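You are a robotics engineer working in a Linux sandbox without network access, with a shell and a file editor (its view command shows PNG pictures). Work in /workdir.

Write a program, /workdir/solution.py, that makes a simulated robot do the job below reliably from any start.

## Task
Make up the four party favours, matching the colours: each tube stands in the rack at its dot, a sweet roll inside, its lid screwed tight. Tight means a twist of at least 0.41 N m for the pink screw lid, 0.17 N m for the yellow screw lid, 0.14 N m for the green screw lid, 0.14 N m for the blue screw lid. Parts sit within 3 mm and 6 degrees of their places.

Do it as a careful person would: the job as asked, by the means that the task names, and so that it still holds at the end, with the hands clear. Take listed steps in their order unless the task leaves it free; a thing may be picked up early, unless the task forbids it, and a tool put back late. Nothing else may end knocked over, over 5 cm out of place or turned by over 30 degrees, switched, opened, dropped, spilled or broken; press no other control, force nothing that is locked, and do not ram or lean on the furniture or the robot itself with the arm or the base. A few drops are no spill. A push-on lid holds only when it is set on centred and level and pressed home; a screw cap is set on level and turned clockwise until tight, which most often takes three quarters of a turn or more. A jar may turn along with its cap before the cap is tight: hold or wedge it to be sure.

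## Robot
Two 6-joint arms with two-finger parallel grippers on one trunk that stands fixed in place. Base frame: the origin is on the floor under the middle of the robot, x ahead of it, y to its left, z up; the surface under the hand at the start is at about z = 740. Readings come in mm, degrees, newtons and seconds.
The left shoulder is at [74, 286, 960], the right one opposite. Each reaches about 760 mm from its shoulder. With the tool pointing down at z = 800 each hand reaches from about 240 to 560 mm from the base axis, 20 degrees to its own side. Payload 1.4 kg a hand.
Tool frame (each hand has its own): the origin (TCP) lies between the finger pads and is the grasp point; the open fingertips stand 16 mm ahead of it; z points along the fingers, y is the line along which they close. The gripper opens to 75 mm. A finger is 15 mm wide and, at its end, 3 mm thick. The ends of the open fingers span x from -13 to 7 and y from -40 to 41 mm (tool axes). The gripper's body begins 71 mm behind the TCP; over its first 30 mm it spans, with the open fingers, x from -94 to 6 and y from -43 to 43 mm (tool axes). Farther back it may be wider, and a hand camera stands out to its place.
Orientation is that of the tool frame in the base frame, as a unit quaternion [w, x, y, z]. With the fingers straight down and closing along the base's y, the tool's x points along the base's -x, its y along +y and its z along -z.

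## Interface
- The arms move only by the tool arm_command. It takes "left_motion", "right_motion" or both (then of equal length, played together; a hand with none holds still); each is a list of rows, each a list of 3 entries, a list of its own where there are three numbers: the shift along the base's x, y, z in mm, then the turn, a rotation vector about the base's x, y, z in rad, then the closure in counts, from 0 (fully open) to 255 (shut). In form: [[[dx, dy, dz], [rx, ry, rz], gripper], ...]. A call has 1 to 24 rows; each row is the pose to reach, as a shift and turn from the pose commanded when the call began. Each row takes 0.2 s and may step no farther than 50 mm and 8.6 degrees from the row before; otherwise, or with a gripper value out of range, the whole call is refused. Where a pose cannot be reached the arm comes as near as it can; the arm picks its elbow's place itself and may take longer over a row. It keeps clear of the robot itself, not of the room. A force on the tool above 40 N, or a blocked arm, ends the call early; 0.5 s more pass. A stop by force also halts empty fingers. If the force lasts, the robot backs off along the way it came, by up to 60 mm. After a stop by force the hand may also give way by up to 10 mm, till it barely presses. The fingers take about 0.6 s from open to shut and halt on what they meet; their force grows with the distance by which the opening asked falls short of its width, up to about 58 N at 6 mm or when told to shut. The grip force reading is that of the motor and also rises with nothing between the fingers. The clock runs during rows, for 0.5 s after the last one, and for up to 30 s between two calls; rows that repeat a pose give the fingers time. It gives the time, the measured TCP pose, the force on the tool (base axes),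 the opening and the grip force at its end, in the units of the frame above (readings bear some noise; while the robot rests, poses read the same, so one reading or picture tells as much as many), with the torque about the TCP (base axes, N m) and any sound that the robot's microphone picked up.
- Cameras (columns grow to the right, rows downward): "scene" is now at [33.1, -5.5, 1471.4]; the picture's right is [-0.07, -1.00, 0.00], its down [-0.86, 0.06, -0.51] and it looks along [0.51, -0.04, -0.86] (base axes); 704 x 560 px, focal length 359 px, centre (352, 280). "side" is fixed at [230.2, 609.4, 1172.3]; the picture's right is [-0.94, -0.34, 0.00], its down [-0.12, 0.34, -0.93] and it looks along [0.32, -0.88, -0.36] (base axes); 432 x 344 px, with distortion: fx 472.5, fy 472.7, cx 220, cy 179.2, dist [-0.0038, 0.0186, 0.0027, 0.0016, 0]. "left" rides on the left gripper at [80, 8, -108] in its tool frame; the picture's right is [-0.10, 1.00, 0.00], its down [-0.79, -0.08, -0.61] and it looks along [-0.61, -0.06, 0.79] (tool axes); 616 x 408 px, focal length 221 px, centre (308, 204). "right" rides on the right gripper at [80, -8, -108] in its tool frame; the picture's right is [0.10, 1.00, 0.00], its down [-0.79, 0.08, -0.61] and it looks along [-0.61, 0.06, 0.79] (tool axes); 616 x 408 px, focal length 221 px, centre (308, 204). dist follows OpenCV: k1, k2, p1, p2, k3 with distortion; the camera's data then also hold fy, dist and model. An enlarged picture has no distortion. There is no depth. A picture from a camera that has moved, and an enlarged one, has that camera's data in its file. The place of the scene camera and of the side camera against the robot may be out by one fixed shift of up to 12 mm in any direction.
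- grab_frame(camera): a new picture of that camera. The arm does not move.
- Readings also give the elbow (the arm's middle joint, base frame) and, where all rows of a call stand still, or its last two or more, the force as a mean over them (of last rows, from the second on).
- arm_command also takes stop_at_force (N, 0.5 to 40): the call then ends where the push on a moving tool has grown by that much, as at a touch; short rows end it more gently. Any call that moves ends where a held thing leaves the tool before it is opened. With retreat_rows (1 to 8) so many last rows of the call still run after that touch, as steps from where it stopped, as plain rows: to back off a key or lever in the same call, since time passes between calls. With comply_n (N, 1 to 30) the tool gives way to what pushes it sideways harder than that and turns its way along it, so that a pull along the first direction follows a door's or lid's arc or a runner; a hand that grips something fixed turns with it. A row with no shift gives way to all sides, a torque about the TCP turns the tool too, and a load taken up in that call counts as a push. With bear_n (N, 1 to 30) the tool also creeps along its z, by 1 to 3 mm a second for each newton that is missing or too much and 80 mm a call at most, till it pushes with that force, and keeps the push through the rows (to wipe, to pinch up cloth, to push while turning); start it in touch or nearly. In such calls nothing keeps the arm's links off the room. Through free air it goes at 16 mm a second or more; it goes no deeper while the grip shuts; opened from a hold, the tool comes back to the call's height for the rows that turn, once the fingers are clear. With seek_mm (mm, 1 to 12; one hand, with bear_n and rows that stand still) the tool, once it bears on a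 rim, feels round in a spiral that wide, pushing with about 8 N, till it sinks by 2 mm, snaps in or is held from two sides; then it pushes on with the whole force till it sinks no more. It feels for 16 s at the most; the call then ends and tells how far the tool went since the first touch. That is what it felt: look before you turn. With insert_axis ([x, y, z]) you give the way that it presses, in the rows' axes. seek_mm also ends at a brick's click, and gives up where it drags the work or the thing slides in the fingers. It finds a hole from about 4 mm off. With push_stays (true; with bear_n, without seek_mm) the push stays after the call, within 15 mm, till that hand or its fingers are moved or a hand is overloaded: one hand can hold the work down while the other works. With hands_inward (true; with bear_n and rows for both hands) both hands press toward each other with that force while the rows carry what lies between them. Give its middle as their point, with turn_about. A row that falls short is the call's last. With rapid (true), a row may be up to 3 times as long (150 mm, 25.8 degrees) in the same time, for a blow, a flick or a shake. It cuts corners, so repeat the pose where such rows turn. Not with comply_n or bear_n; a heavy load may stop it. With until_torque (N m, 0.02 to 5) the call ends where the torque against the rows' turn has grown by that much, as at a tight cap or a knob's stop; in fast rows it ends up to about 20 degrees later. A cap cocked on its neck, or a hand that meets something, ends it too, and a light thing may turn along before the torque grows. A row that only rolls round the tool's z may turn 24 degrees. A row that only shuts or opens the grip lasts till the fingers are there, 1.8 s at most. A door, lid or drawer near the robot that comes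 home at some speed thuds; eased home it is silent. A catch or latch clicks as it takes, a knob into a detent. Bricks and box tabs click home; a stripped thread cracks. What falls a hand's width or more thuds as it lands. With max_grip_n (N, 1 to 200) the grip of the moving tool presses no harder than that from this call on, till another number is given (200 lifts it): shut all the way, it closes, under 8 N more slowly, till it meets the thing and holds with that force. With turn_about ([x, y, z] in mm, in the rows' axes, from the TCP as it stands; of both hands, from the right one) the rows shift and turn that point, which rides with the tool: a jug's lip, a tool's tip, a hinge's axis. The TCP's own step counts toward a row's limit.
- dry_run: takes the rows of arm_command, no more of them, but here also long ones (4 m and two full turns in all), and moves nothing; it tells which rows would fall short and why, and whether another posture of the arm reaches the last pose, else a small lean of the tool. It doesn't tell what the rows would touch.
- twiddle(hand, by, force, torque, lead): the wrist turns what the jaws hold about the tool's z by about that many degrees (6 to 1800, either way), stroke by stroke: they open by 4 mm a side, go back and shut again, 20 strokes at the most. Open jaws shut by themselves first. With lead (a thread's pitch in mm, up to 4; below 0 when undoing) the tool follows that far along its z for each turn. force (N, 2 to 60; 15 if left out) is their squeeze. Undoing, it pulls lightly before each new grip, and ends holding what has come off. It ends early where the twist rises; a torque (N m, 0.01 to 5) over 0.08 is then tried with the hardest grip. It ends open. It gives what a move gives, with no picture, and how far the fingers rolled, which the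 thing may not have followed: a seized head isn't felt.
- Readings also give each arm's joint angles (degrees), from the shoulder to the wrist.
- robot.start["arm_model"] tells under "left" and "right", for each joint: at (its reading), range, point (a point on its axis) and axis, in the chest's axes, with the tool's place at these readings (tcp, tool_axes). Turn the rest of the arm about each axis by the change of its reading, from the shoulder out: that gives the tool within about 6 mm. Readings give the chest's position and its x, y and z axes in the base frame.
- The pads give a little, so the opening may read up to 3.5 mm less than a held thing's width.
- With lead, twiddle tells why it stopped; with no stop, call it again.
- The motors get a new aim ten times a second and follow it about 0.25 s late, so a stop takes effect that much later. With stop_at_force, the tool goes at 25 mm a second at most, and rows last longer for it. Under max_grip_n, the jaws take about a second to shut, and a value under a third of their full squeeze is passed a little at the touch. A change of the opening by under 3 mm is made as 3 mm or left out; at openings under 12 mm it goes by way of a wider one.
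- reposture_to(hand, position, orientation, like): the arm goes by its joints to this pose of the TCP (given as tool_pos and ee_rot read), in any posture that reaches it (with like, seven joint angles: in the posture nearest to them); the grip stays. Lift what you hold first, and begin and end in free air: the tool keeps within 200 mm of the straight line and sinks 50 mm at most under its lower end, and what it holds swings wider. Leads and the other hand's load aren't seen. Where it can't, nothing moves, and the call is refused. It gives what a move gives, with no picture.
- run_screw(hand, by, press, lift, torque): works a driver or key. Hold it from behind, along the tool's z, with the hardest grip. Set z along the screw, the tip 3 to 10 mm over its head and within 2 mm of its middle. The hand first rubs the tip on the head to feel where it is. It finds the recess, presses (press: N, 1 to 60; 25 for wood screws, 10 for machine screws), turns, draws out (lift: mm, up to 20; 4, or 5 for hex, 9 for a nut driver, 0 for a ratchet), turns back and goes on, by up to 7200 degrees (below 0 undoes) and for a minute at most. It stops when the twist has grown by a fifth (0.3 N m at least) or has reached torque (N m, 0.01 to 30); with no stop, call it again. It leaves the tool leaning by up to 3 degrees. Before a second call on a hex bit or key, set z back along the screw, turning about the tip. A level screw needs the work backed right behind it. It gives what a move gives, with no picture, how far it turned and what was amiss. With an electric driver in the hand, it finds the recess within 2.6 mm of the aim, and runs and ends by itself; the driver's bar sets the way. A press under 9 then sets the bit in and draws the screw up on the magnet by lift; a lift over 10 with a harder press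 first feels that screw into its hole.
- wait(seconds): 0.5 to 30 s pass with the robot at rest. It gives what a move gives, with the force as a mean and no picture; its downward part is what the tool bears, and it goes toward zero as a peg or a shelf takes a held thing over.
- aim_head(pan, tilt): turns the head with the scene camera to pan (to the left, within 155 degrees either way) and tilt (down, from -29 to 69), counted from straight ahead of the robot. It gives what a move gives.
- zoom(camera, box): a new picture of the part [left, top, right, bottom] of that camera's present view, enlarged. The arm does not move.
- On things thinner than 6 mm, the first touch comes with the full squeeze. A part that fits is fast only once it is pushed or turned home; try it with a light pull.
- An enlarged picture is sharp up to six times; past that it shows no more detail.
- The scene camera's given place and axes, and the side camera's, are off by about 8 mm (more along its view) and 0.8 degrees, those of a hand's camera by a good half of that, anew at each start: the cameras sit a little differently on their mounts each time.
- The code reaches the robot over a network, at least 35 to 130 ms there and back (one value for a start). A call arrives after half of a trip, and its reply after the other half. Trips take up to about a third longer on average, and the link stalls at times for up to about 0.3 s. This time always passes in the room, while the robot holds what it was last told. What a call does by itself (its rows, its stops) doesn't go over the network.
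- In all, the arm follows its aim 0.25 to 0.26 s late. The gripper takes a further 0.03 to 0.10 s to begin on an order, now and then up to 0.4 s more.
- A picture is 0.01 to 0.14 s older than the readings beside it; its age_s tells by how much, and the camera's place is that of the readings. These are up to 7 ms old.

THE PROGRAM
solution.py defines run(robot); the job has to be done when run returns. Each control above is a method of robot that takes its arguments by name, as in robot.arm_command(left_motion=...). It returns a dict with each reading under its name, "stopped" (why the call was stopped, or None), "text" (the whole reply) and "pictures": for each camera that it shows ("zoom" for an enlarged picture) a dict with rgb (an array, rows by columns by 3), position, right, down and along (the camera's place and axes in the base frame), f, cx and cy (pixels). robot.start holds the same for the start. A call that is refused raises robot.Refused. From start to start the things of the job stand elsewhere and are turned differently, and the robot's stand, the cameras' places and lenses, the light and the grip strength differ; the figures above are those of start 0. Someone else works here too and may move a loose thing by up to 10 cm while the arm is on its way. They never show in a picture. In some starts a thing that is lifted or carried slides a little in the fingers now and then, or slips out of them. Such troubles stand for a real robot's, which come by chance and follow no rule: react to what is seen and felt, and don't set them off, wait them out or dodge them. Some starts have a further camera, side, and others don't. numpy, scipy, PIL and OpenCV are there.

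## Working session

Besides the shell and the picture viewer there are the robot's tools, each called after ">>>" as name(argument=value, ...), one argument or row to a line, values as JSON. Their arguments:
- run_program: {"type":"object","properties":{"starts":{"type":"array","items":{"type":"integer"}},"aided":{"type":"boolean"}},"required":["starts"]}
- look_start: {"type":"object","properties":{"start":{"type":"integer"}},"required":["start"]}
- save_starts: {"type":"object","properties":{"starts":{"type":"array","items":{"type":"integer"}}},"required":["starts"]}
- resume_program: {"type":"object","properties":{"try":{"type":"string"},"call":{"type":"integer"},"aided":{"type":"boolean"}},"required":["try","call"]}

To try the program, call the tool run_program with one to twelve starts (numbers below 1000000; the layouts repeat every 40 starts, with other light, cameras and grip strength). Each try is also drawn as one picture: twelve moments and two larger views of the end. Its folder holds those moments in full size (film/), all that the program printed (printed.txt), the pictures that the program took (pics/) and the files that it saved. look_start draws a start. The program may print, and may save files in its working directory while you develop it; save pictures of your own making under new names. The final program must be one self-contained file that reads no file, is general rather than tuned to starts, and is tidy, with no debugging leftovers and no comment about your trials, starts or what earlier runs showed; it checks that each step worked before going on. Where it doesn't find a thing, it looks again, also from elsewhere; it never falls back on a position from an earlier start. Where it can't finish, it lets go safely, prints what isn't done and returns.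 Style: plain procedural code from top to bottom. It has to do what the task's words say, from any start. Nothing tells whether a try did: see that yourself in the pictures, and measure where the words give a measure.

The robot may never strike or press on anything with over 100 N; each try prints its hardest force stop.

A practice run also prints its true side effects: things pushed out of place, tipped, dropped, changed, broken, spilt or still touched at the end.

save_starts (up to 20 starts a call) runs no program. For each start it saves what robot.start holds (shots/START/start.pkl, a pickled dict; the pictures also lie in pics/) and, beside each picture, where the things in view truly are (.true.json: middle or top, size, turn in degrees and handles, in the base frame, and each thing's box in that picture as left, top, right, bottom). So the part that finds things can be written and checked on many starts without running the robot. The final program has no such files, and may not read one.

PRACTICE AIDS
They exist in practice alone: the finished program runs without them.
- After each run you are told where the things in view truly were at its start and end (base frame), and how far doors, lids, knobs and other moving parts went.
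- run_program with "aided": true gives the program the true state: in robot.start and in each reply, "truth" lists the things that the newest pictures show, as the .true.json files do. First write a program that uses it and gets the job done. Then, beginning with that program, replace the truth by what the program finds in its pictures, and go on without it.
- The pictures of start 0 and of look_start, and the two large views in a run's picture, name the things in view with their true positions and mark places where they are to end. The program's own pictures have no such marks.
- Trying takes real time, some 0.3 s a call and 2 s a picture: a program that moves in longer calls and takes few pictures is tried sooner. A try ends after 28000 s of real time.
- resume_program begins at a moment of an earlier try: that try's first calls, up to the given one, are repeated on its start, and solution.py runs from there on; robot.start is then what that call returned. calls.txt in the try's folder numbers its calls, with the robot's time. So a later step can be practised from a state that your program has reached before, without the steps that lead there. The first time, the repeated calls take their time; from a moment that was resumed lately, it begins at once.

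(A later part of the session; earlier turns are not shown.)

```bash
cd /workdir; mkdir -p dev; cat > dev/tab.py <<'E'
import pickle, json, glob, numpy as np
import matplotlib
E
python3 -c "import matplotlib; print(matplotlib.__version__)"; pip list 2>/dev/null; cat > dev/tab.py <<'E'
import pickle, json, glob, numpy as np
def truth(n):
    T={}
    for f in glob.glob(f'/workdir/shots/{n}/pics/*.true.json'):
        for t in json.load(open(f))['things']: T[t['name']]=t
    return T
if __name__=='__main__':
  for n in range(40):
    s=pickle.load(open(f'shots/{n}/start.pkl','rb'))
    T=truth(n)
    p=s['pictures']
    r=T.get('brown favour rack')
    print(n,'cams',list(p),'scene',p['scene']['position'],p['scene']['f'],p['left']['f'],'head',s['head pan, tilt'],'L',s['left_tool_pos'],'R',s['right_tool_pos'],'chest',s['chest position'])
    print('    rack',r and (r['centre'],r['size'],r['yaw']), 'others',[k for k in T if not any(w in k for w in ('tube','roll','screw lid','rack'))])
    for w in ('banded tube','sweet roll','screw lid'):
        print('    ',w,[(k.split()[0],[int(x) for x in v['centre']]) for k,v in T.items() if w in k], {tuple(v['size']) for k,v in T.items() if w in k})
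E
python3 dev/tab.py
```

```text
0 cams ['scene', 'right', 'left', 'side'] scene [  33.1   -5.5 1471.4] 359.3 220.8 head [-3.9, 59.0] L [267.9, 52.4, 968.5] R [230.8, -492.1, 1029.8] chest [0.0, 0.1, 960.1]
    rack ([595.0, -96.0, 757.0], [270.0, 72.0, 34.0], 91.0) others ['pink soap box', 'blue yo-yo box', 'green crayon box']
     banded tube [('pink', [327, 106, 785]), ('yellow', [477, 143, 785]), ('green', [342, 38, 785]), ('blue', [459, -10, 785])] {(34.0, 34.0, 90.0)}
     sweet roll [('pink', [605, -267, 778]), ('yellow', [310, -232, 778]), ('green', [514, -242, 778]), ('blue', [460, -240, 778])] {(21.0, 21.0, 76.0)}
     screw lid [('pink', [478, -166, 749]), ('yellow', [404, -166, 749]), ('green', [400, -228, 749]), ('blue', [352, -48, 749])] {(41.0, 41.0, 18.0)}
1 cams ['scene', 'right', 'left', 'side'] scene [  34.7    6.5 1473. ] 282.7 220.8 head [4.6, 57.9] L [297.6, 152.7, 988.1] R [319.6, -100.0, 967.5] chest [-0.0, 0.0, 959.9]
    rack ([599.0, 26.0, 757.0], [270.0, 72.0, 34.0], -93.0) others ['pink soap box', 'blue yo-yo box', 'green crayon box']
     banded tube [('pink', [436, 135, 785]), ('yellow', [513, 204, 785]), ('green', [374, 108, 785]), ('blue', [506, 128, 785])] {(34.0, 34.0, 90.0)}
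     sweet roll [('pink', [490, -190, 778]), ('yellow', [462, -138, 778]), ('green', [519, -124, 778]), ('blue', [353, -142, 778])] {(21.0, 21.0, 76.0)}
     screw lid [('pink', [493, -40, 749]), ('yellow', [444, 39, 749]), ('green', [419, -37, 749]), ('blue', [351, 24, 749])] {(41.0, 41.0, 18.0)}
2 cams ['scene', 'right', 'left', 'side'] scene [  34.9   29.7 1478.5] 282.9 220.8 head [20.1, 54.2] L [303.2, 141.7, 967.4] R [278.2, -437.2, 992.9] chest [0.0, 0.1, 960.2]
    rack ([626.0, 9.0, 757.0], [270.0, 72.0, 34.0], -87.0) others ['pink soap box', 'blue yo-yo box', 'yellow ribbon spool']
     banded tube [('pink', [407, 84, 785]), ('yellow', [609, 235, 785]), ('green', [518, 164, 785]), ('blue', [483, 92, 785])] {(34.0, 34.0, 90.0)}
     sweet roll [('pink', [429, -165, 778]), ('yellow', [365, -176, 778]), ('green', [426, -33, 778]), ('blue', [328, -118, 778])] {(21.0, 21.0, 76.0)}
     screw lid [('pink', [546, 5, 749]), ('yellow', [478, -33, 749]), ('green', [353, -46, 749]), ('blue', [419, 155, 749])] {(41.0, 41.0, 18.0)}
3 cams ['scene', 'right', 'left', 'side'] scene [  31.5  -20.3 1472.2] 277.6 220.8 head [-14.7, 58.5] L [322.0, 91.3, 968.5] R [241.2, -482.8, 966.8] chest [0.1, 0.1, 959.9]
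    rack ([596.0, -64.0, 757.0], [270.0, 72.0, 34.0], -99.0) others ['pink soap box', 'yellow ribbon spool', 'blue yo-yo box']
     banded tube [('pink', [326, 77, 785]), ('yellow', [440, 141, 785]), ('green', [307, 178, 785]), ('blue', [405, 82, 785])] {(34.0, 34.0, 90.0)}
     sweet roll [('pink', [540, -235, 778]), ('yellow', [397, -173, 778]), ('green', [504, -194, 778]), ('blue', [372, -220, 778])] {(21.0, 21.0, 76.0)}
     screw lid [('pink', [487, -126, 749]), ('yellow', [483, 36, 749]), ('green', [342, -102, 749]), ('blue', [472, -39, 749])] {(41.0, 41.0, 18.0)}
4 cams ['scene', 'right', 'left', 'side'] scene [ 3.1200e+01 -6.0000e-01  1.4695e+03] 267.2 220.8 head [-0.5, 60.5] L [253.3, 99.6, 1006.0] R [348.0, -188.8, 967.2] chest [0.1, 0.0, 959.8]
    rack ([578.0, -31.0, 757.0], [270.0, 72.0, 34.0], -83.0) others ['pink soap box', 'blue yo-yo box', 'green crayon box']
     banded tube [('pink', [350, 137, 785]), ('yellow', [509, 255, 785]), ('green', [444, 285, 785]), ('blue', [338, -10, 785])] {(34.0, 34.0, 90.0)}
     sweet roll [('pink', [362, -89, 778]), ('yellow', [337, -174, 778]), ('green', [454, -207, 778]), ('blue', [499, -115, 778])] {(21.0, 21.0, 76.0)}
     screw lid [('pink', [437, -122, 749]), ('yellow', [470, 38, 749]), ('green', [289, -83, 749]), ('blue', [319, 65, 749])] {(41.0, 41.0, 18.0)}
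5 cams ['scene', 'right', 'left', 'side'] scene [  28.9  -13.5 1468.6] 321.5 220.8 head [-10.3, 61.2] L [281.4, 432.4, 987.8] R [326.2, -222.8, 1014.6] chest [-0.0, -0.0, 960.1]
    rack ([565.0, -96.0, 757.0], [270.0, 72.0, 34.0], -75.0) others ['blue yo-yo box', 'brown shipping box right bottom flap', 'brown shipping box back bottom flap']
     banded tube [('pink', [344, 70, 785]), ('yellow', [373, 158, 785]), ('green', [300, 136, 785]), ('blue', [498, 100, 785])] {(34.0, 34.0, 90.0)}
     sweet roll [('pink', [463, -261, 778]), ('yellow', [345, -173, 778]), ('green', [428, -176, 778]), ('blue', [295, -167, 778])] {(21.0, 21.0, 76.0)}
     screw lid [('pink', [444, -123, 749]), ('yellow', [456, -49, 749]), ('green', [448, 32, 749]), ('blue', [315, -44, 749])] {(41.0, 41.0, 18.0)}
6 cams ['scene', 'right', 'left', 'side'] scene [  32.1   -2.1 1470.3] 304.9 220.8 head [-1.5, 59.8] L [281.4, 429.4, 1001.9] R [234.4, -489.4, 986.6] chest [-0.1, 0.1, 959.9]
    rack ([665.0, -114.0, 757.0], [270.0, 72.0, 34.0], -73.0) others ['brown shipping box back bottom flap', 'blue yo-yo box', 'brown shipping box back wall']
     banded tube [('pink', [386, 2, 785]), ('yellow', [532, 134, 785]), ('green', [411, 115, 785]), ('blue', [553, 76, 785])] {(34.0, 34.0, 90.0)}
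     sweet roll [('pink', [530, -237, 778]), ('yellow', [379, -250, 778]), ('green', [546, -69, 778]), ('blue', [515, -304, 778])] {(21.0, 21.0, 76.0)}
     screw lid [('pink', [493, -177, 749]), ('yellow', [479, -33, 749]), ('green', [458, -271, 749]), ('blue', [418, -153, 749])] {(41.0, 41.0, 18.0)}
7 cams ['scene', 'right', 'left', 'side'] scene [  34.1   -8.5 1472.6] 324.0 220.8 head [-6.0, 58.2] L [263.5, 456.2, 1028.5] R [298.4, -149.2, 1020.6] chest [-0.1, -0.1, 960.0]
    rack ([627.0, -31.0, 757.0], [270.0, 72.0, 34.0], -85.0) others ['blue yo-yo box', 'brown shipping box back bottom flap', 'brown shipping box right bottom flap']
     banded tube [('pink', [348, 107, 785]), ('yellow', [491, 237, 785]), ('green', [428, 159, 785]), ('blue', [462, 87, 785])] {(34.0, 34.0, 90.0)}
     sweet roll [('pink', [651, -212, 778]), ('yellow', [404, -250, 778]), ('green', [538, -141, 778]), ('blue', [440, -192, 778])] {(21.0, 21.0, 76.0)}
     screw lid [('pink', [479, -107, 749]), ('yellow', [533, -8, 749]), ('green', [382, -37, 749]), ('blue', [453, 1, 749])] {(41.0, 41.0, 18.0)}
8 cams ['scene', 'right', 'left', 'side'] scene [  29.4  -26.1 1471.8] 321.4 220.8 head [-19.2, 58.7] L [285.9, 420.1, 986.7] R [318.1, -234.0, 1020.1] chest [-0.1, -0.0, 959.8]
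    rack ([613.0, -181.0, 757.0], [270.0, 72.0, 34.0], 90.0) others ['brown shipping box back bottom flap', 'brown shipping box right bottom flap', 'blue yo-yo box']
     banded tube [('pink', [435, 7, 785]), ('yellow', [518, 157, 785]), ('green', [440, 76, 785]), ('blue', [535, 45, 785])] {(34.0, 34.0, 90.0)}
     sweet roll [('pink', [426, -217, 778]), ('yellow', [410, -300, 778]), ('green', [475, -246, 778]), ('blue', [365, -192, 778])] {(21.0, 21.0, 76.0)}
     screw lid [('pink', [511, -169, 749]), ('yellow', [511, -87, 749]), ('green', [406, -101, 749]), ('blue', [367, 24, 749])] {(41.0, 41.0, 18.0)}
9 cams ['scene', 'right', 'left', 'side'] scene [  43.1  -15.  1483.5] 355.7 220.8 head [-9.6, 50.9] L [318.1, 100.9, 967.5] R [241.9, -482.7, 967.2] chest [-0.0, 0.0, 959.9]
    rack ([597.0, -78.0, 757.0], [270.0, 72.0, 34.0], -89.0) others ['pink soap box', 'blue yo-yo box', 'green crayon box']
     banded tube [('pink', [370, 27, 785]), ('yellow', [569, 162, 785]), ('green', [430, 132, 785]), ('blue', [489, 105, 785])] {(34.0, 34.0, 90.0)}
     sweet roll [('pink', [438, -277, 778]), ('yellow', [394, -233, 778]), ('green', [520, -208, 778]), ('blue', [343, -293, 778])] {(21.0, 21.0, 76.0)}
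     screw lid [('pink', [500, -66, 749]), ('yellow', [497, 27, 749]), ('green', [493, -284, 749]), ('blue', [417, -81, 749])] {(41.0, 41.0, 18.0)}
10 cams ['scene', 'right', 'left', 'side'] scene [  27.7  -19.8 1468.6] 352.8 220.8 head [-15.1, 61.1] L [272.0, 30.5, 967.2] R [304.8, -250.9, 967.2] chest [0.0, 0.0, 960.0]
    rack ([478.0, -142.0, 757.0], [270.0, 72.0, 34.0], -95.0) others ['pink soap box', 'blue yo-yo box', 'green crayon box']
     banded tube [('pink', [323, 60, 785]), ('yellow', [385, 65, 785]), ('green', [488, 172, 785]), ('blue', [453, 44, 785])] {(34.0, 34.0, 90.0)}
     sweet roll [('pink', [488, -311, 778]), ('yellow', [374, -281, 778]), ('green', [403, -233, 778]), ('blue', [259, -313, 778])] {(21.0, 21.0, 76.0)}
     screw lid [('pink', [372, -149, 749]), ('yellow', [383, -74, 749]), ('green', [265, -220, 749]), ('blue', [280, -121, 749])] {(41.0, 41.0, 18.0)}
11 cams ['scene', 'right', 'left', 'side'] scene [  20.8  -26.4 1464.9] 272.3 220.8 head [-21.6, 63.9] L [302.9, 142.5, 968.6] R [312.5, -119.4, 996.2] chest [0.2, 0.1, 960.0]
    rack ([607.0, -4.0, 757.0], [270.0, 72.0, 34.0], 82.0) others ['pink soap box', 'blue yo-yo box', 'green crayon box']
     banded tube [('pink', [388, 41, 785]), ('yellow', [511, 168, 785]), ('green', [447, 130, 785]), ('blue', [485, 65, 785])] {(34.0, 34.0, 90.0)}
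     sweet roll [('pink', [547, -253, 778]), ('yellow', [377, -251, 778]), ('green', [496, -188, 778]), ('blue', [471, -240, 778])] {(21.0, 21.0, 76.0)}
     screw lid [('pink', [506, -91, 749]), ('yellow', [503, 0, 749]), ('green', [430, -104, 749]), ('blue', [316, -42, 749])] {(41.0, 41.0, 18.0)}
12 cams ['scene', 'right', 'left', 'side'] scene [  31.9   -7.9 1470.5] 336.4 220.8 head [-5.7, 59.7] L [300.2, 146.2, 967.5] R [251.6, -106.2, 1015.8] chest [-0.1, 0.1, 960.0]
    rack ([582.0, 3.0, 757.0], [270.0, 72.0, 34.0], -88.0) others ['pink soap box', 'blue yo-yo box', 'green crayon box']
     banded tube [('pink', [361, 108, 785]), ('yellow', [467, 202, 785]), ('green', [381, 230, 785]), ('blue', [425, 111, 785])] {(34.0, 34.0, 90.0)}
     sweet roll [('pink', [489, -146, 778]), ('yellow', [392, -161, 778]), ('green', [495, -52, 778]), ('blue', [308, -226, 778])] {(21.0, 21.0, 76.0)}
     screw lid [('pink', [411, -101, 749]), ('yellow', [478, 20, 749]), ('green', [393, 11, 749]), ('blue', [314, -46, 749])] {(41.0, 41.0, 18.0)}
13 cams ['scene', 'right', 'left', 'side'] scene [  46.5   -9.7 1486.9] 342.7 220.8 head [-6.0, 48.7] L [297.6, 150.7, 968.6] R [258.0, -467.4, 968.1] chest [0.0, -0.1, 959.9]
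    rack ([646.0, 41.0, 757.0], [270.0, 72.0, 34.0], 79.0) others ['pink soap box', 'blue yo-yo box', 'yellow ribbon spool']
     banded tube [('pink', [436, 60, 785]), ('yellow', [495, 230, 785]), ('green', [396, 233, 785]), ('blue', [458, 153, 785])] {(34.0, 34.0, 90.0)}
     sweet roll [('pink', [682, -194, 778]), ('yellow', [460, -110, 778]), ('green', [531, -211, 778]), ('blue', [453, -181, 778])] {(21.0, 21.0, 76.0)}
     screw lid [('pink', [564, -140, 749]), ('yellow', [523, 76, 749]), ('green', [458, -15, 749]), ('blue', [389, -31, 749])] {(41.0, 41.0, 18.0)}
14 cams ['scene', 'right', 'left', 'side'] scene [  29.5   -8.3 1468.4] 313.0 220.8 head [-6.3, 61.3] L [321.3, 93.6, 967.3] R [252.1, -103.6, 1021.1] chest [-0.0, 0.0, 960.1]
    rack ([566.0, -47.0, 757.0], [270.0, 72.0, 34.0], -93.0) others ['pink soap box', 'blue yo-yo box', 'green crayon box']
     banded tube [('pink', [303, -2, 785]), ('yellow', [487, 124, 785]), ('green', [276, 131, 785]), ('blue', [411, 118, 785])] {(34.0, 34.0, 90.0)}
     sweet roll [('pink', [403, -245, 778]), ('yellow', [338, -168, 778]), ('green', [444, -177, 778]), ('blue', [300, -237, 778])] {(21.0, 21.0, 76.0)}
     screw lid [('pink', [452, -112, 749]), ('yellow', [452, 14, 749]), ('green', [344, -103, 749]), ('blue', [381, 39, 749])] {(41.0, 41.0, 18.0)}
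15 cams ['scene', 'right', 'left', 'side'] scene [  45.4   -5.7 1485.1] 340.0 220.8 head [-3.5, 49.8] L [318.9, 98.4, 968.5] R [241.1, -483.5, 967.8] chest [-0.1, -0.3, 960.3]
    rack ([627.0, -52.0, 757.0], [270.0, 72.0, 34.0], 86.0) others ['pink soap box', 'blue yo-yo box', 'green crayon box']
     banded tube [('pink', [465, -94, 785]), ('yellow', [554, 157, 785]), ('green', [371, 16, 785]), ('blue', [502, 68, 785])] {(34.0, 34.0, 90.0)}
     sweet roll [('pink', [580, -266, 778]), ('yellow', [323, -310, 778]), ('green', [472, -228, 778]), ('blue', [481, -294, 778])] {(21.0, 21.0, 76.0)}
     screw lid [('pink', [444, -154, 749]), ('yellow', [536, -69, 749]), ('green', [343, -172, 749]), ('blue', [443, -32, 749])] {(41.0, 41.0, 18.0)}
16 cams ['scene', 'right', 'left', 'side'] scene [  27.7  -28.1 1471. ] 283.7 220.8 head [-20.9, 59.3] L [270.9, 42.8, 967.1] R [327.9, -220.2, 967.4] chest [0.2, -0.1, 960.0]
    rack ([628.0, -157.0, 757.0], [270.0, 72.0, 34.0], -94.0) others ['pink soap box', 'blue yo-yo box', 'green crayon box']
     banded tube [('pink', [382, 78, 785]), ('yellow', [580, 24, 785]), ('green', [357, -58, 785]), ('blue', [464, 35, 785])] {(34.0, 34.0, 90.0)}
     sweet roll [('pink', [416, -301, 778]), ('yellow', [337, -298, 778]), ('green', [415, -233, 778]), ('blue', [464, -283, 778])] {(21.0, 21.0, 76.0)}
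     screw lid [('pink', [534, -213, 749]), ('yellow', [472, -122, 749]), ('green', [342, -224, 749]), ('blue', [397, -135, 749])] {(41.0, 41.0, 18.0)}
17 cams ['scene', 'right', 'left', 'side'] scene [  36.9    4.  1475.1] 348.6 220.8 head [2.7, 56.4] L [317.7, 104.0, 967.5] R [314.6, -112.1, 967.4] chest [0.1, 0.1, 960.0]
    rack ([626.0, 4.0, 757.0], [270.0, 72.0, 34.0], -80.0) others ['pink soap box', 'blue yo-yo box', 'green crayon box']
     banded tube [('pink', [421, 150, 785]), ('yellow', [530, 191, 785]), ('green', [390, 219, 785]), ('blue', [416, 75, 785])] {(34.0, 34.0, 90.0)}
     sweet roll [('pink', [515, -170, 778]), ('yellow', [374, -156, 778]), ('green', [493, -109, 778]), ('blue', [469, -159, 778])] {(21.0, 21.0, 76.0)}
     screw lid [('pink', [463, -50, 749]), ('yellow', [478, 41, 749]), ('green', [388, -86, 749]), ('blue', [383, -12, 749])] {(41.0, 41.0, 18.0)}
18 cams ['scene', 'right', 'left', 'side'] scene [  26.6    6.4 1465.8] 269.7 220.8 head [5.0, 63.3] L [310.3, 123.8, 967.4] R [312.3, -118.9, 967.4] chest [0.1, -0.2, 960.2]
    rack ([513.0, 17.0, 757.0], [270.0, 72.0, 34.0], -72.0) others ['pink soap box', 'green crayon box', 'blue yo-yo box']
     banded tube [('pink', [276, 124, 785]), ('yellow', [461, 214, 785]), ('green', [423, 279, 785]), ('blue', [380, 103, 785])] {(34.0, 34.0, 90.0)}
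     sweet roll [('pink', [454, -149, 778]), ('yellow', [226, -102, 778]), ('green', [397, -107, 778]), ('blue', [323, -158, 778])] {(21.0, 21.0, 76.0)}
     screw lid [('pink', [390, -41, 749]), ('yellow', [361, 42, 749]), ('green', [294, -82, 749]), ('blue', [269, 21, 749])] {(41.0, 41.0, 18.0)}
19 cams ['scene', 'right', 'left', 'side'] scene [  28.9   11.3 1468.2] 331.5 220.8 head [8.6, 61.4] L [340.7, 199.2, 968.3] R [321.8, -89.6, 968.6] chest [-0.0, 0.1, 960.0]
    rack ([528.0, 12.0, 757.0], [270.0, 72.0, 34.0], 98.0) others ['pink soap box', 'address label', 'green crayon box']
     banded tube [('pink', [358, 234, 785]), ('yellow', [489, 255, 785]), ('green', [319, 296, 785]), ('blue', [470, 195, 785])] {(34.0, 34.0, 90.0)}
     sweet roll [('pink', [509, -171, 778]), ('yellow', [405, -74, 778]), ('green', [317, -56, 778]), ('blue', [271, -137, 778])] {(21.0, 21.0, 76.0)}
< truncated lines 100-103 >
...85]), ('green', [496, 141, 785]), ('blue', [537, -19, 785])] {(34.0, 34.0, 90.0)}
     sweet roll [('pink', [469, -221, 778]), ('yellow', [527, -215, 778]), ('green', [574, -223, 778]), ('blue', [413, -297, 778])] {(21.0, 21.0, 76.0)}
     screw lid [('pink', [552, -159, 749]), ('yellow', [468, -56, 749]), ('green', [407, -150, 749]), ('blue', [388, 30, 749])] {(41.0, 41.0, 18.0)}
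21 cams ['scene', 'right', 'left', 'side'] scene [  34.6   -4.2 1472.8] 271.4 220.8 head [-2.9, 58.1] L [321.4, 92.9, 968.3] R [320.8, -230.8, 968.3] chest [-0.0, -0.1, 959.9]
    rack ([582.0, -74.0, 757.0], [270.0, 72.0, 34.0], 76.0) others ['pink soap box', 'blue yo-yo box', 'green crayon box']
     banded tube [('pink', [354, 6, 785]), ('yellow', [479, 146, 785]), ('green', [363, 125, 785]), ('blue', [427, 87, 785])] {(34.0, 34.0, 90.0)}
     sweet roll [('pink', [426, -188, 778]), ('yellow', [349, -206, 778]), ('green', [471, -197, 778]), ('blue', [417, -134, 778])] {(21.0, 21.0, 76.0)}
     screw lid [('pink', [472, -127, 749]), ('yellow', [475, -22, 749]), ('green', [361, -79, 749]), ('blue', [347, -147, 749])] {(41.0, 41.0, 18.0)}
22 cams ['scene', 'right', 'left', 'side'] scene [ 2.7500e+01 -3.0000e-01  1.4663e+03] 355.8 220.8 head [-0.2, 62.9] L [301.6, 142.1, 967.9] R [304.6, -138.9, 967.3] chest [0.1, -0.0, 960.0]
    rack ([520.0, -22.0, 757.0], [270.0, 72.0, 34.0], -103.0) others ['pink soap box', 'green crayon box', 'blue yo-yo box']
     banded tube [('pink', [262, 118, 785]), ('yellow', [415, 271, 785]), ('green', [317, 217, 785]), ('blue', [400, 136, 785])] {(34.0, 34.0, 90.0)}
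     sweet roll [('pink', [415, -108, 778]), ('yellow', [237, -35, 778]), ('green', [446, -193, 778]), ('blue', [381, -159, 778])] {(21.0, 21.0, 76.0)}
     screw lid [('pink', [359, -48, 749]), ('yellow', [407, 54, 749]), ('green', [286, -138, 749]), ('blue', [265, 23, 749])] {(41.0, 41.0, 18.0)}
23 cams ['scene', 'right', 'left', 'side'] scene [ 3.0600e+01 -4.0000e-01  1.4689e+03] 365.0 220.8 head [-0.3, 60.9] L [284.0, 176.5, 997.9] R [312.0, -122.0, 967.4] chest [0.0, 0.1, 959.9]
    rack ([535.0, 40.0, 757.0], [270.0, 72.0, 34.0], -90.0) others ['pink soap box', 'blue yo-yo box', 'green crayon box']
     banded tube [('pink', [419, 230, 785]), ('yellow', [547, 221, 785]), ('green', [347, 228, 785]), ('blue', [388, 155, 785])] {(34.0, 34.0, 90.0)}
     sweet roll [('pink', [538, -151, 778]), ('yellow', [345, -16, 778]), ('green', [410, -63, 778]), ('blue', [398, -180, 778])] {(21.0, 21.0, 76.0)}
     screw lid [('pink', [443, -10, 749]), ('yellow', [452, 110, 749]), ('green', [313, -101, 749]), ('blue', [317, 73, 749])] {(41.0, 41.0, 18.0)}
24 cams ['scene', 'right', 'left', 'side'] scene [  22.8  -30.9 1467.9] 316.0 220.8 head [-24.2, 61.6] L [274.0, 1.6, 968.5] R [291.2, -311.2, 968.3] chest [-0.0, 0.1, 960.1]
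    rack ([538.0, -231.0, 757.0], [270.0, 72.0, 34.0], 101.0) others ['pink soap box', 'blue yo-yo box', 'green crayon box']
     banded tube [('pink', [325, -32, 785]), ('yellow', [620, -3, 785]), ('green', [313, 30, 785]), ('blue', [522, 3, 785])] {(34.0, 34.0, 90.0)}
     sweet roll [('pink', [394, -366, 778]), ('yellow', [328, -299, 778]), ('green', [295, -209, 778]), ('blue', [279, -300, 778])] {(21.0, 21.0, 76.0)}
     screw lid [('pink', [407, -268, 749]), ('yellow', [420, -104, 749]), ('green', [280, -118, 749]), ('blue', [419, -22, 749])] {(41.0, 41.0, 18.0)}
25 cams ['scene', 'right', 'left', 'side'] scene [  35.8   -2.3 1473.8] 306.8 220.8 head [-1.6, 57.3] L [260.3, 458.7, 1023.3] R [255.3, -98.0, 1006.2] chest [0.1, 0.0, 959.9]
    rack ([635.0, -32.0, 757.0], [270.0, 72.0, 34.0], 88.0) others ['blue yo-yo box', 'brown shipping box right bottom flap', 'brown shipping box back bottom flap']
     banded tube [('pink', [341, 42, 785]), ('yellow', [529, 133, 785]), ('green', [411, 151, 785]), ('blue', [535, 22, 785])] {(34.0, 34.0, 90.0)}
     sweet roll [('pink', [440, -146, 778]), ('yellow', [352, -170, 778]), ('green', [501, -107, 778]), ('blue', [408, -198, 778])] {(21.0, 21.0, 76.0)}
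     screw lid [('pink', [514, -41, 749]), ('yellow', [478, 28, 749]), ('green', [352, -96, 749]), ('blue', [400, 60, 749])] {(41.0, 41.0, 18.0)}
26 cams ['scene', 'right', 'left', 'side'] scene [  28.2  -13.4 1467.8] 315.1 220.8 head [-10.3, 61.7] L [266.6, 58.7, 968.5] R [288.4, -269.5, 1016.2] chest [-0.1, -0.0, 959.9]
    rack ([541.0, -162.0, 757.0], [270.0, 72.0, 34.0], 97.0) others ['pink soap box', 'blue yo-yo box', 'green crayon box']
     banded tube [('pink', [296, 14, 785]), ('yellow', [451, 121, 785]), ('green', [403, 48, 785]), ('blue', [544, 46, 785])] {(34.0, 34.0, 90.0)}
     sweet roll [('pink', [455, -294, 778]), ('yellow', [303, -260, 778]), ('green', [401, -223, 778]), ('blue', [245, -273, 778])] {(21.0, 21.0, 76.0)}
     screw lid [('pink', [393, -145, 749]), ('yellow', [412, -67, 749]), ('green', [232, -168, 749]), ('blue', [302, -175, 749])] {(41.0, 41.0, 18.0)}
27 cams ['scene', 'right', 'left', 'side'] scene [  33.   -18.8 1473.3] 281.2 220.8 head [-13.3, 57.7] L [278.3, 435.1, 965.5] R [238.8, -484.4, 1015.7] chest [-0.1, -0.1, 960.1]
    rack ([699.0, -47.0, 757.0], [270.0, 72.0, 34.0], -85.0) others ['brown shipping box back bottom flap', 'blue yo-yo box', 'brown shipping box back wall']
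     banded tube [('pink', [419, 20, 785]), ('yellow', [569, 110, 785]), ('green', [408, 96, 785]), ('blue', [510, 10, 785])] {(34.0, 34.0, 90.0)}
     sweet roll [('pink', [658, -289, 778]), ('yellow', [413, -282, 778]), ('green', [541, -235, 778]), ('blue', [468, -269, 778])] {(21.0, 21.0, 76.0)}
     screw lid [('pink', [500, -145, 749]), ('yellow', [567, -78, 749]), ('green', [420, -194, 749]), ('blue', [455, -62, 749])] {(41.0, 41.0, 18.0)}
28 cams ['scene', 'right', 'left', 'side'] scene [  35.2  -18.6 1475.4] 265.6 220.8 head [-12.9, 56.2] L [271.5, 36.4, 968.2] R [335.4, -249.1, 996.3] chest [-0.1, 0.1, 960.0]
    rack ([611.0, -173.0, 757.0], [270.0, 72.0, 34.0], -76.0) others ['pink soap box', 'blue yo-yo box', 'green crayon box']
     banded tube [('pink', [375, -30, 785]), ('yellow', [529, 53, 785]), ('green', [411, 34, 785]), ('blue', [461, -30, 785])] {(34.0, 34.0, 90.0)}
     sweet roll [('pink', [563, -364, 778]), ('yellow', [373, -312, 778]), ('green', [424, -289, 778]), ('blue', [509, -348, 778])] {(21.0, 21.0, 76.0)}
     screw lid [('pink', [497, -186, 749]), ('yellow', [458, -103, 749]), ('green', [373, -208, 749]), ('blue', [353, -135, 749])] {(41.0, 41.0, 18.0)}
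29 cams ['scene', 'right', 'left', 'side'] scene [  27.3    1.5 1466.1] 316.2 220.8 head [1.2, 63.0] L [294.8, 158.5, 1007.1] R [254.7, -99.5, 1022.5] chest [-0.1, -0.0, 960.1]
    rack ([506.0, -29.0, 757.0], [270.0, 72.0, 34.0], -91.0) others ['pink soap box', 'blue yo-yo box', 'green crayon box']
     banded tube [('pink', [273, 137, 785]), ('yellow', [471, 181, 785]), ('green', [338, 175, 785]), ('blue', [400, 104, 785])] {(34.0, 34.0, 90.0)}
     sweet roll [('pink', [519, -213, 778]), ('yellow', [434, -13, 778]), ('green', [324, -98, 778]), ('blue', [396, -118, 778])] {(21.0, 21.0, 76.0)}
     screw lid [('pink', [389, -68, 749]), ('yellow', [381, 33, 749]), ('green', [262, -54, 749]), ('blue', [266, 33, 749])] {(41.0, 41.0, 18.0)}
30 cams ['scene', 'right', 'left', 'side'] scene [  34.9    3.4 1473. ] 341.0 220.8 head [2.4, 57.9] L [313.1, 115.7, 967.3] R [305.5, -135.4, 967.3] chest [-0.1, -0.1, 959.9]
    rack ([594.0, -44.0, 757.0], [270.0, 72.0, 34.0], -99.0) others ['pink soap box', 'blue yo-yo box', 'green crayon box']
     banded tube [('pink', [396, 241, 785]), ('yellow', [412, 151, 785]), ('green', [340, 159, 785]), ('blue', [530, 175, 785])] {(34.0, 34.0, 90.0)}
     sweet roll [('pink', [432, -171, 778]), ('yellow', [413, -122, 778]), ('green', [499, -166, 778]), ('blue', [352, -197, 778])] {(21.0, 21.0, 76.0)}
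     screw lid [('pink', [483, -55, 749]), ('yellow', [482, 71, 749]), ('green', [411, -67, 749]), ('blue', [357, 79, 749])] {(41.0, 41.0, 18.0)}
31 cams ['scene', 'right', 'left', 'side'] scene [  45.3    8.4 1485.1] 308.2 220.8 head [5.3, 49.9] L [261.4, 464.6, 1016.0] R [347.9, -188.3, 968.4] chest [0.0, 0.0, 960.1]
    rack ([639.0, -15.0, 757.0], [270.0, 72.0, 34.0], -102.0) others ['blue yo-yo box', 'pink soap box', 'brown shipping box back bottom flap']
     banded tube [('pink', [503, 221, 785]), ('yellow', [575, 165, 785]), ('green', [421, 238, 785]), ('blue', [462, 146, 785])] {(34.0, 34.0, 90.0)}
     sweet roll [('pink', [542, -131, 778]), ('yellow', [370, -88, 778]), ('green', [483, -97, 778]), ('blue', [488, -163, 778])] {(21.0, 21.0, 76.0)}
     screw lid [('pink', [531, -17, 749]), ('yellow', [519, 79, 749]), ('green', [457, -40, 749]), ('blue', [377, -14, 749])] {(41.0, 41.0, 18.0)}
32 cams ['scene', 'right', 'left', 'side'] scene [  30.6  -28.9 1473.8] 331.4 220.8 head [-20.7, 57.3] L [280.5, 431.5, 968.1] R [236.3, -487.5, 968.6] chest [-0.0, 0.0, 960.0]
    rack ([552.0, -85.0, 757.0], [270.0, 72.0, 34.0], -93.0) others ['brown shipping box back bottom flap', 'brown shipping box right bottom flap', 'blue yo-yo box']
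     banded tube [('pink', [369, 28, 785]), ('yellow', [595, 141, 785]), ('green', [358, 104, 785]), ('blue', [467, 117, 785])] {(34.0, 34.0, 90.0)}
     sweet roll [('pink', [507, -288, 778]), ('yellow', [421, -208, 778]), ('green', [469, -208, 778]), ('blue', [374, -221, 778])] {(21.0, 21.0, 76.0)}
     screw lid [('pink', [458, -112, 749]), ('yellow', [447, 10, 749]), ('green', [419, -277, 749]), ('blue', [385, -73, 749])] {(41.0, 41.0, 18.0)}
33 cams ['scene', 'right', 'left', 'side'] scene [  34.8    3.3 1472.8] 365.3 220.8 head [2.3, 58.0] L [305.0, 134.7, 967.5] R [303.2, -140.1, 967.2] chest [0.0, -0.0, 960.0]
    rack ([631.0, 3.0, 757.0], [270.0, 72.0, 34.0], -76.0) others ['pink soap box', 'blue yo-yo box', 'green crayon box']
     banded tube [('pink', [415, 124, 785]), ('yellow', [532, 275, 785]), ('green', [468, 241, 785]), ('blue', [479, 155, 785])] {(34.0, 34.0, 90.0)}
     sweet roll [('pink', [513, -206, 778]), ('yellow', [455, -134, 778]), ('green', [584, -189, 778]), ('blue', [411, -166, 778])] {(21.0, 21.0, 76.0)}
     screw lid [('pink', [469, -34, 749]), ('yellow', [437, 34, 749]), ('green', [319, -117, 749]), ('blue', [367, 41, 749])] {(41.0, 41.0, 18.0)}
34 cams ['scene', 'right', 'left', 'side'] scene [  29.1    2.2 1467.7] 284.7 220.8 head [1.7, 61.8] L [269.8, 46.2, 967.2] R [292.7, -159.8, 1031.1] chest [0.2, -0.1, 959.9]
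    rack ([568.0, -91.0, 757.0], [270.0, 72.0, 34.0], -94.0) others ['pink soap box', 'blue yo-yo box', 'green crayon box']
     banded tube [('pink', [366, 6, 785]), ('yellow', [520, 165, 785]), ('green', [354, 91, 785]), ('blue', [435, 29, 785])] {(34.0, 34.0, 90.0)}
     sweet roll [('pink', [408, -230, 778]), ('yellow', [326, -179, 778]), ('green', [530, -267, 778]), ('blue', [318, -243, 778])] {(21.0, 21.0, 76.0)}
     screw lid [('pink', [471, -222, 749]), ('yellow', [474, -151, 749]), ('green', [276, -87, 749]), ('blue', [463, -79, 749])] {(41.0, 41.0, 18.0)}
35 cams ['scene', 'right', 'left', 'side'] scene [  29.   -12.  1468.3] 291.0 220.8 head [-9.1, 61.3] L [271.3, 35.7, 967.4] R [345.2, -307.8, 967.4] chest [-0.0, -0.1, 960.1]
    rack ([507.0, -151.0, 757.0], [270.0, 72.0, 34.0], -90.0) others ['pink soap box', 'blue yo-yo box', 'green crayon box']
     banded tube [('pink', [320, 29, 785]), ('yellow', [501, 77, 785]), ('green', [244, 64, 785]), ('blue', [428, -31, 785])] {(34.0, 34.0, 90.0)}
     sweet roll [('pink', [452, -336, 778]), ('yellow', [260, -282, 778]), ('green', [333, -252, 778]), ('blue', [402, -263, 778])] {(21.0, 21.0, 76.0)}
     screw lid [('pink', [369, -198, 749]), ('yellow', [353, -96, 749]), ('green', [234, -218, 749]), ('blue', [257, -143, 749])] {(41.0, 41.0, 18.0)}
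36 cams ['scene', 'right', 'left', 'side'] scene [  33.9  -12.4 1473. ] 343.5 220.8 head [-8.8, 58.0] L [266.2, 65.4, 968.3] R [345.3, -298.0, 968.5] chest [0.1, -0.2, 960.0]
    rack ([583.0, -132.0, 757.0], [270.0, 72.0, 34.0], 86.0) others ['pink soap box', 'blue yo-yo box', 'green crayon box']
     banded tube [('pink', [441, 9, 785]), ('yellow', [482, 133, 785]), ('green', [355, -26, 785]), ('blue', [537, 71, 785])] {(34.0, 34.0, 90.0)}
     sweet roll [('pink', [549, -305, 778]), ('yellow', [347, -280, 778]), ('green', [472, -275, 778]), ('blue', [478, -211, 778])] {(21.0, 21.0, 76.0)}
     screw lid [('pink', [485, -148, 749]), ('yellow', [476, -82, 749]), ('green', [417, -176, 749]), ('blue', [337, -124, 749])] {(41.0, 41.0, 18.0)}
37 cams ['scene', 'right', 'left', 'side'] scene [  29.7   -5.5 1468.3] 306.7 220.8 head [-4.1, 61.3] L [347.3, 187.0, 967.7] R [304.2, -138.4, 967.3] chest [-0.0, -0.1, 959.9]
    rack ([571.0, 5.0, 757.0], [270.0, 72.0, 34.0], -103.0) others ['pink soap box', 'blue yo-yo box', 'green crayon box']
     banded tube [('pink', [350, 100, 785]), ('yellow', [408, 197, 785]), ('green', [292, 221, 785]), ('blue', [416, 133, 785])] {(34.0, 34.0, 90.0)}
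     sweet roll [('pink', [566, -203, 778]), ('yellow', [310, -108, 778]), ('green', [394, -75, 778]), ('blue', [416, -200, 778])] {(21.0, 21.0, 76.0)}
     screw lid [('pink', [460, -101, 749]), ('yellow', [440, 20, 749]), ('green', [281, 69, 749]), ('blue', [317, -8, 749])] {(41.0, 41.0, 18.0)}
38 cams ['scene', 'right', 'left', 'side'] scene [  29.    -6.3 1467.8] 314.9 220.8 head [-4.8, 61.7] L [267.6, 57.8, 1005.7] R [314.9, -238.1, 996.0] chest [-0.0, 0.1, 959.9]
    rack ([514.0, -124.0, 757.0], [270.0, 72.0, 34.0], 85.0) others ['pink soap box', 'blue yo-yo box', 'green crayon box']
     banded tube [('pink', [315, 32, 785]), ('yellow', [392, 118, 785]), ('green', [451, 184, 785]), ('blue', [428, -8, 785])] {(34.0, 34.0, 90.0)}
     sweet roll [('pink', [324, -231, 778]), ('yellow', [280, -295, 778]), ('green', [420, -287, 778]), ('blue', [416, -206, 778])] {(21.0, 21.0, 76.0)}
     screw lid [('pink', [418, -156, 749]), ('yellow', [414, -69, 749]), ('green', [337, -114, 749]), ('blue', [291, -41, 749])] {(41.0, 41.0, 18.0)}
39 cams ['scene', 'right', 'left', 'side'] scene [  15.1   27.  1461. ] 278.5 220.8 head [23.8, 67.1] L [292.1, 162.6, 1009.3] R [271.0, -444.9, 967.7] chest [-0.1, -0.0, 959.9]
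    rack ([681.0, -10.0, 757.0], [270.0, 72.0, 34.0], -100.0) others ['yellow ribbon spool', 'pink soap box', 'blue ribbon spool']
     banded tube [('pink', [573, 221, 785]), ('yellow', [469, 290, 785]), ('green', [459, 166, 785]), ('blue', [481, 96, 785])] {(34.0, 34.0, 90.0)}
     sweet roll [('pink', [482, -57, 778]), ('yellow', [432, -42, 778]), ('green', [553, -126, 778]), ('blue', [410, -143, 778])] {(21.0, 21.0, 76.0)}
     screw lid [('pink', [576, 3, 749]), ('yellow', [559, 90, 749]), ('green', [462, 23, 749]), ('blue', [390, 99, 749])] {(41.0, 41.0, 18.0)}Traceback (most recent call last):
  File "<string>", line 1, in <module>
    import matplotlib; print(matplotlib.__version__)
    ^^^^^^^^^^^^^^^^^
ModuleNotFoundError: No module named 'matplotlib'
```

```bash
cd /workdir; cat > solution.py <<'E'
import numpy as np
def run(robot):
    s = robot.start
    L = np.array(s['left_tool_pos']); R = np.array(s['right_tool_pos'])
    dl = np.array([250,430,1020])-L; dr = np.array([250,-430,1020])-R
    n = 12
    r = robot.arm_command(left_motion=[[list(dl*(i+1)/n),[0,0,0],0] for i in range(n)], right_motion=[[list(dr*(i+1)/n),[0,0,0],0] for i in range(n)])
    print(r['text']); print(r.keys(), r['pictures'].keys())
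    r = robot.grab_frame(camera='scene')
    print(r['text']); print(r.keys(), r['pictures'].keys())
    r = robot.zoom(camera='scene', box=[250,75,445,205])
    print(r['text']); print({k:(v if k!='rgb' else v.shape) for k,v in r['pictures']['zoom'].items()})
    r = robot.zoom(camera='scene', box=[310,195,460,275])
    print({k:(v if k!='rgb' else v.shape) for k,v in r['pictures']['zoom'].items()})
    r = robot.zoom(camera='scene', box=[260,200,480,370])
    r = robot.zoom(camera='scene', box=[270,290,380,370])
    r = robot.zoom(camera='left', box=[200,100,420,260])
    print({k:(v if k!='rgb' else v.shape) for k,v in r['pictures']['zoom'].items()})
    print(dir(robot))
E
python3 - <<'E'
import cv2, numpy as np, pickle
ims=[]
for n in [2,6,10,13,24,27,31,35,39]:
    s=pickle.load(open(f'/workdir/shots/{n}/start.pkl','rb'))
    ims.append(cv2.resize(s['pictures']['scene']['rgb'][60:460,:, ::-1],None,fx=0.8,fy=0.8,interpolation=cv2.INTER_AREA))
cv2.imwrite('/workdir/dev/m.png',np.vstack([np.hstack(ims[i*3:i*3+3]) for i in range(3)]))
E
```

```text
(no output)
```

>>> run_program(
  starts=[0],
)

```text
start 0: the program ran to its end; ended at 3 s after 7 calls; force stops 0; side effects: none; picture: runs/004_start0/film.png
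truly, at the start (base frame, mm): brown favour rack middle [595.0, -96.0, 757.0], turned 91.0 degrees; pink banded tube middle [327.0, 106.0, 785.0], turned 101.0 degrees; pink sweet roll middle [605.0, -267.0, 778.0], turned 60.0 degrees; yellow banded tube middle [477.0, 143.0, 785.0], turned 129.0 degrees; yellow sweet roll middle [310.0, -232.0, 778.0], turned 10.0 degrees; green banded tube middle [342.0, 38.0, 785.0], turned 70.0 degrees; green sweet roll middle [514.0, -242.0, 778.0], turned 5.0 degrees; blue banded tube middle [459.0, -10.0, 785.0], turned 56.0 degrees; blue sweet roll middle [460.0, -240.0, 778.0], turned 9.0 degrees; pink screw lid middle [478.0, -166.0, 749.0], turned -42.0 degrees; yellow screw lid middle [404.0, -166.0, 749.0], turned -87.0 degrees; green screw lid middle [400.0, -228.0, 749.0], turned 175.0 degrees; blue screw lid middle [352.0, -48.0, 749.0], turned -69.0 degrees; pink soap box middle [358.0, 210.0, 756.0], turned -90.0 degrees; blue yo-yo box middle [343.0, 305.0, 758.0], turned -90.0 degrees; green crayon box middle [463.0, 275.0, 753.0], turned -90.0 degrees
truly, at the end (base frame, mm): brown favour rack middle [595.0, -96.0, 757.0], turned 91.0 degrees; pink banded tube middle [327.0, 106.0, 785.0], turned 101.0 degrees; pink sweet roll middle [605.0, -267.0, 778.0], turned 60.0 degrees; yellow banded tube middle [477.0, 143.0, 785.0], turned 129.0 degrees; yellow sweet roll middle [310.0, -232.0, 778.0], turned 10.0 degrees; green banded tube middle [342.0, 38.0, 785.0], turned 70.0 degrees; green sweet roll middle [514.0, -242.0, 778.0], turned 5.0 degrees; blue banded tube middle [459.0, -10.0, 785.0], turned 56.0 degrees; blue sweet roll middle [460.0, -240.0, 778.0], turned 9.0 degrees; pink screw lid middle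 [478.0, -166.0, 749.0], turned -42.0 degrees; yellow screw lid middle [404.0, -166.0, 749.0], turned -87.0 degrees; green screw lid middle [400.0, -228.0, 749.0], turned 175.0 degrees; blue screw lid middle [352.0, -48.0, 749.0], turned -69.0 degrees; brown shipping box back bottom flap middle [347.0, 485.0, 751.0], turned to 0.0 degrees (shut 90.0, open 0.0); brown shipping box right bottom flap middle [351.0, 455.0, 744.0], turned to -0.0 degrees (shut 90.0, open 0.0); blue yo-yo box middle [343.0, 305.0, 758.0], turned -90.0 degrees
truly, parts that move: brown shipping box back bottom flap turns from 90 (shut) to 0 (open) degrees: 0 at the start, 0 to 0 on the way, 0 at the end; brown shipping box right bottom flap turns from 90 (shut) to 0 (open) degrees: -0 at the start, -0 to -0 on the way, -0 at the end
9.1, -0.4, 0.0, 95.8, 84.6, 90.2, -29.1]
left_elbow: [76.1, 309.1, 1223.8]
right_tool_pos: [249.7, -429.6, 1020.2]
right_ee_rot: [-0.002, 0.001, 1.0, -0.003]
right_wrist_force: [1.0, -0.4, 1.3]
right_wrist_torque: [0.02, 0.02, 0.06]
right_finger_gap: 75.1
right_grasp_force: 0.0
right_joint angles: [-28.8, -0.5, 0.0, 96.0, 84.5, 90.4, -28.7]
right_elbow: [75.0, -308.0, 1224.1]
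left joints allow a turn about the tool's z of: [90.0, -160.0]
right joints allow a turn about the tool's z of: [160.0, -90.0]
chest position: [0.0, 0.1, 960.1]
chest axes: [[1.0, 0.0, 0.0], [0.0, 1.0, 0.0], [0.0, 0.0, 1.0]]
head pan, tilt: [-3.9, 59.0]
dict_keys(['stopped', 'text', 'clock', 'left_tool_pos', 'left_ee_rot', 'left_wrist_force', 'left_wrist_torque', 'left_finger_gap', 'left_grasp_force', 'left_joint angles', 'left_elbow', 'right_tool_pos', 'right_ee_rot', 'right_wrist_force', 'right_wrist_torque', 'right_finger_gap', 'right_grasp_force', 'right_joint angles', 'right_elbow', "left joints allow a turn about the tool's z of", "right joints allow a turn about the tool's z of", 'chest position', 'chest axes', 'head pan, tilt', 'pictures']) dict_keys([])
taken
dict_keys(['stopped', 'text', 'taken', 'pictures']) dict_keys(['scene'])
3.61 times; it has an f, cx and cy of its own
{'position': array([  33.1,   -5.5, 1471.4]), 'right': array([-0.0686, -0.9976,  0.    ]), 'down': array([-0.8556,  0.0589, -0.5143]), 'along': array([ 0.5131, -0.0353, -0.8576]), 'f': 1297.2, 'cx': 368.2, 'cy': 785.4, 'age_s': 0.05, 'rgb': (560, 704, 3)}
{'position': array([  33.1,   -5.5, 1471.4]), 'right': array([-0.0686, -0.9976,  0.    ]), 'down': array([-0.8556,  0.0589, -0.5143]), 'along': array([ 0.5131, -0.0353, -0.8576]), 'f': 1686.3, 'cx': 197.1, 'cy': 491.2, 'age_s': 0.043, 'rgb': (560, 704, 3)}
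{'position': array([ 170.2,  438.7, 1129. ]), 'right': array([0.0968, 0.9954, 0.0026]), 'down': array([ 0.7878, -0.0782,  0.611 ]), 'along': array([ 0.6083, -0.0571, -0.7917]), 'f': 563.1, 'cx': 302.9, 'cy': 265.2, 'age_s': 0.039, 'rgb': (408, 616, 3)}
['Refused', '__class__', '__delattr__', '__dict__', '__dir__', '__doc__', '__eq__', '__firstlineno__', '__format__', '__ge__', '__getattr__', '__getattribute__', '__getstate__', '__gt__', '__hash__', '__init__', '__init_subclass__', '__le__', '__lt__', '__module__', '__ne__', '__new__', '__reduce__', '__reduce_ex__', '__repr__', '__setattr__', '__sizeof__', '__static_attributes__', '__str__', '__subclasshook__', '__weakref__', '_answer', '_n', 'start']
```

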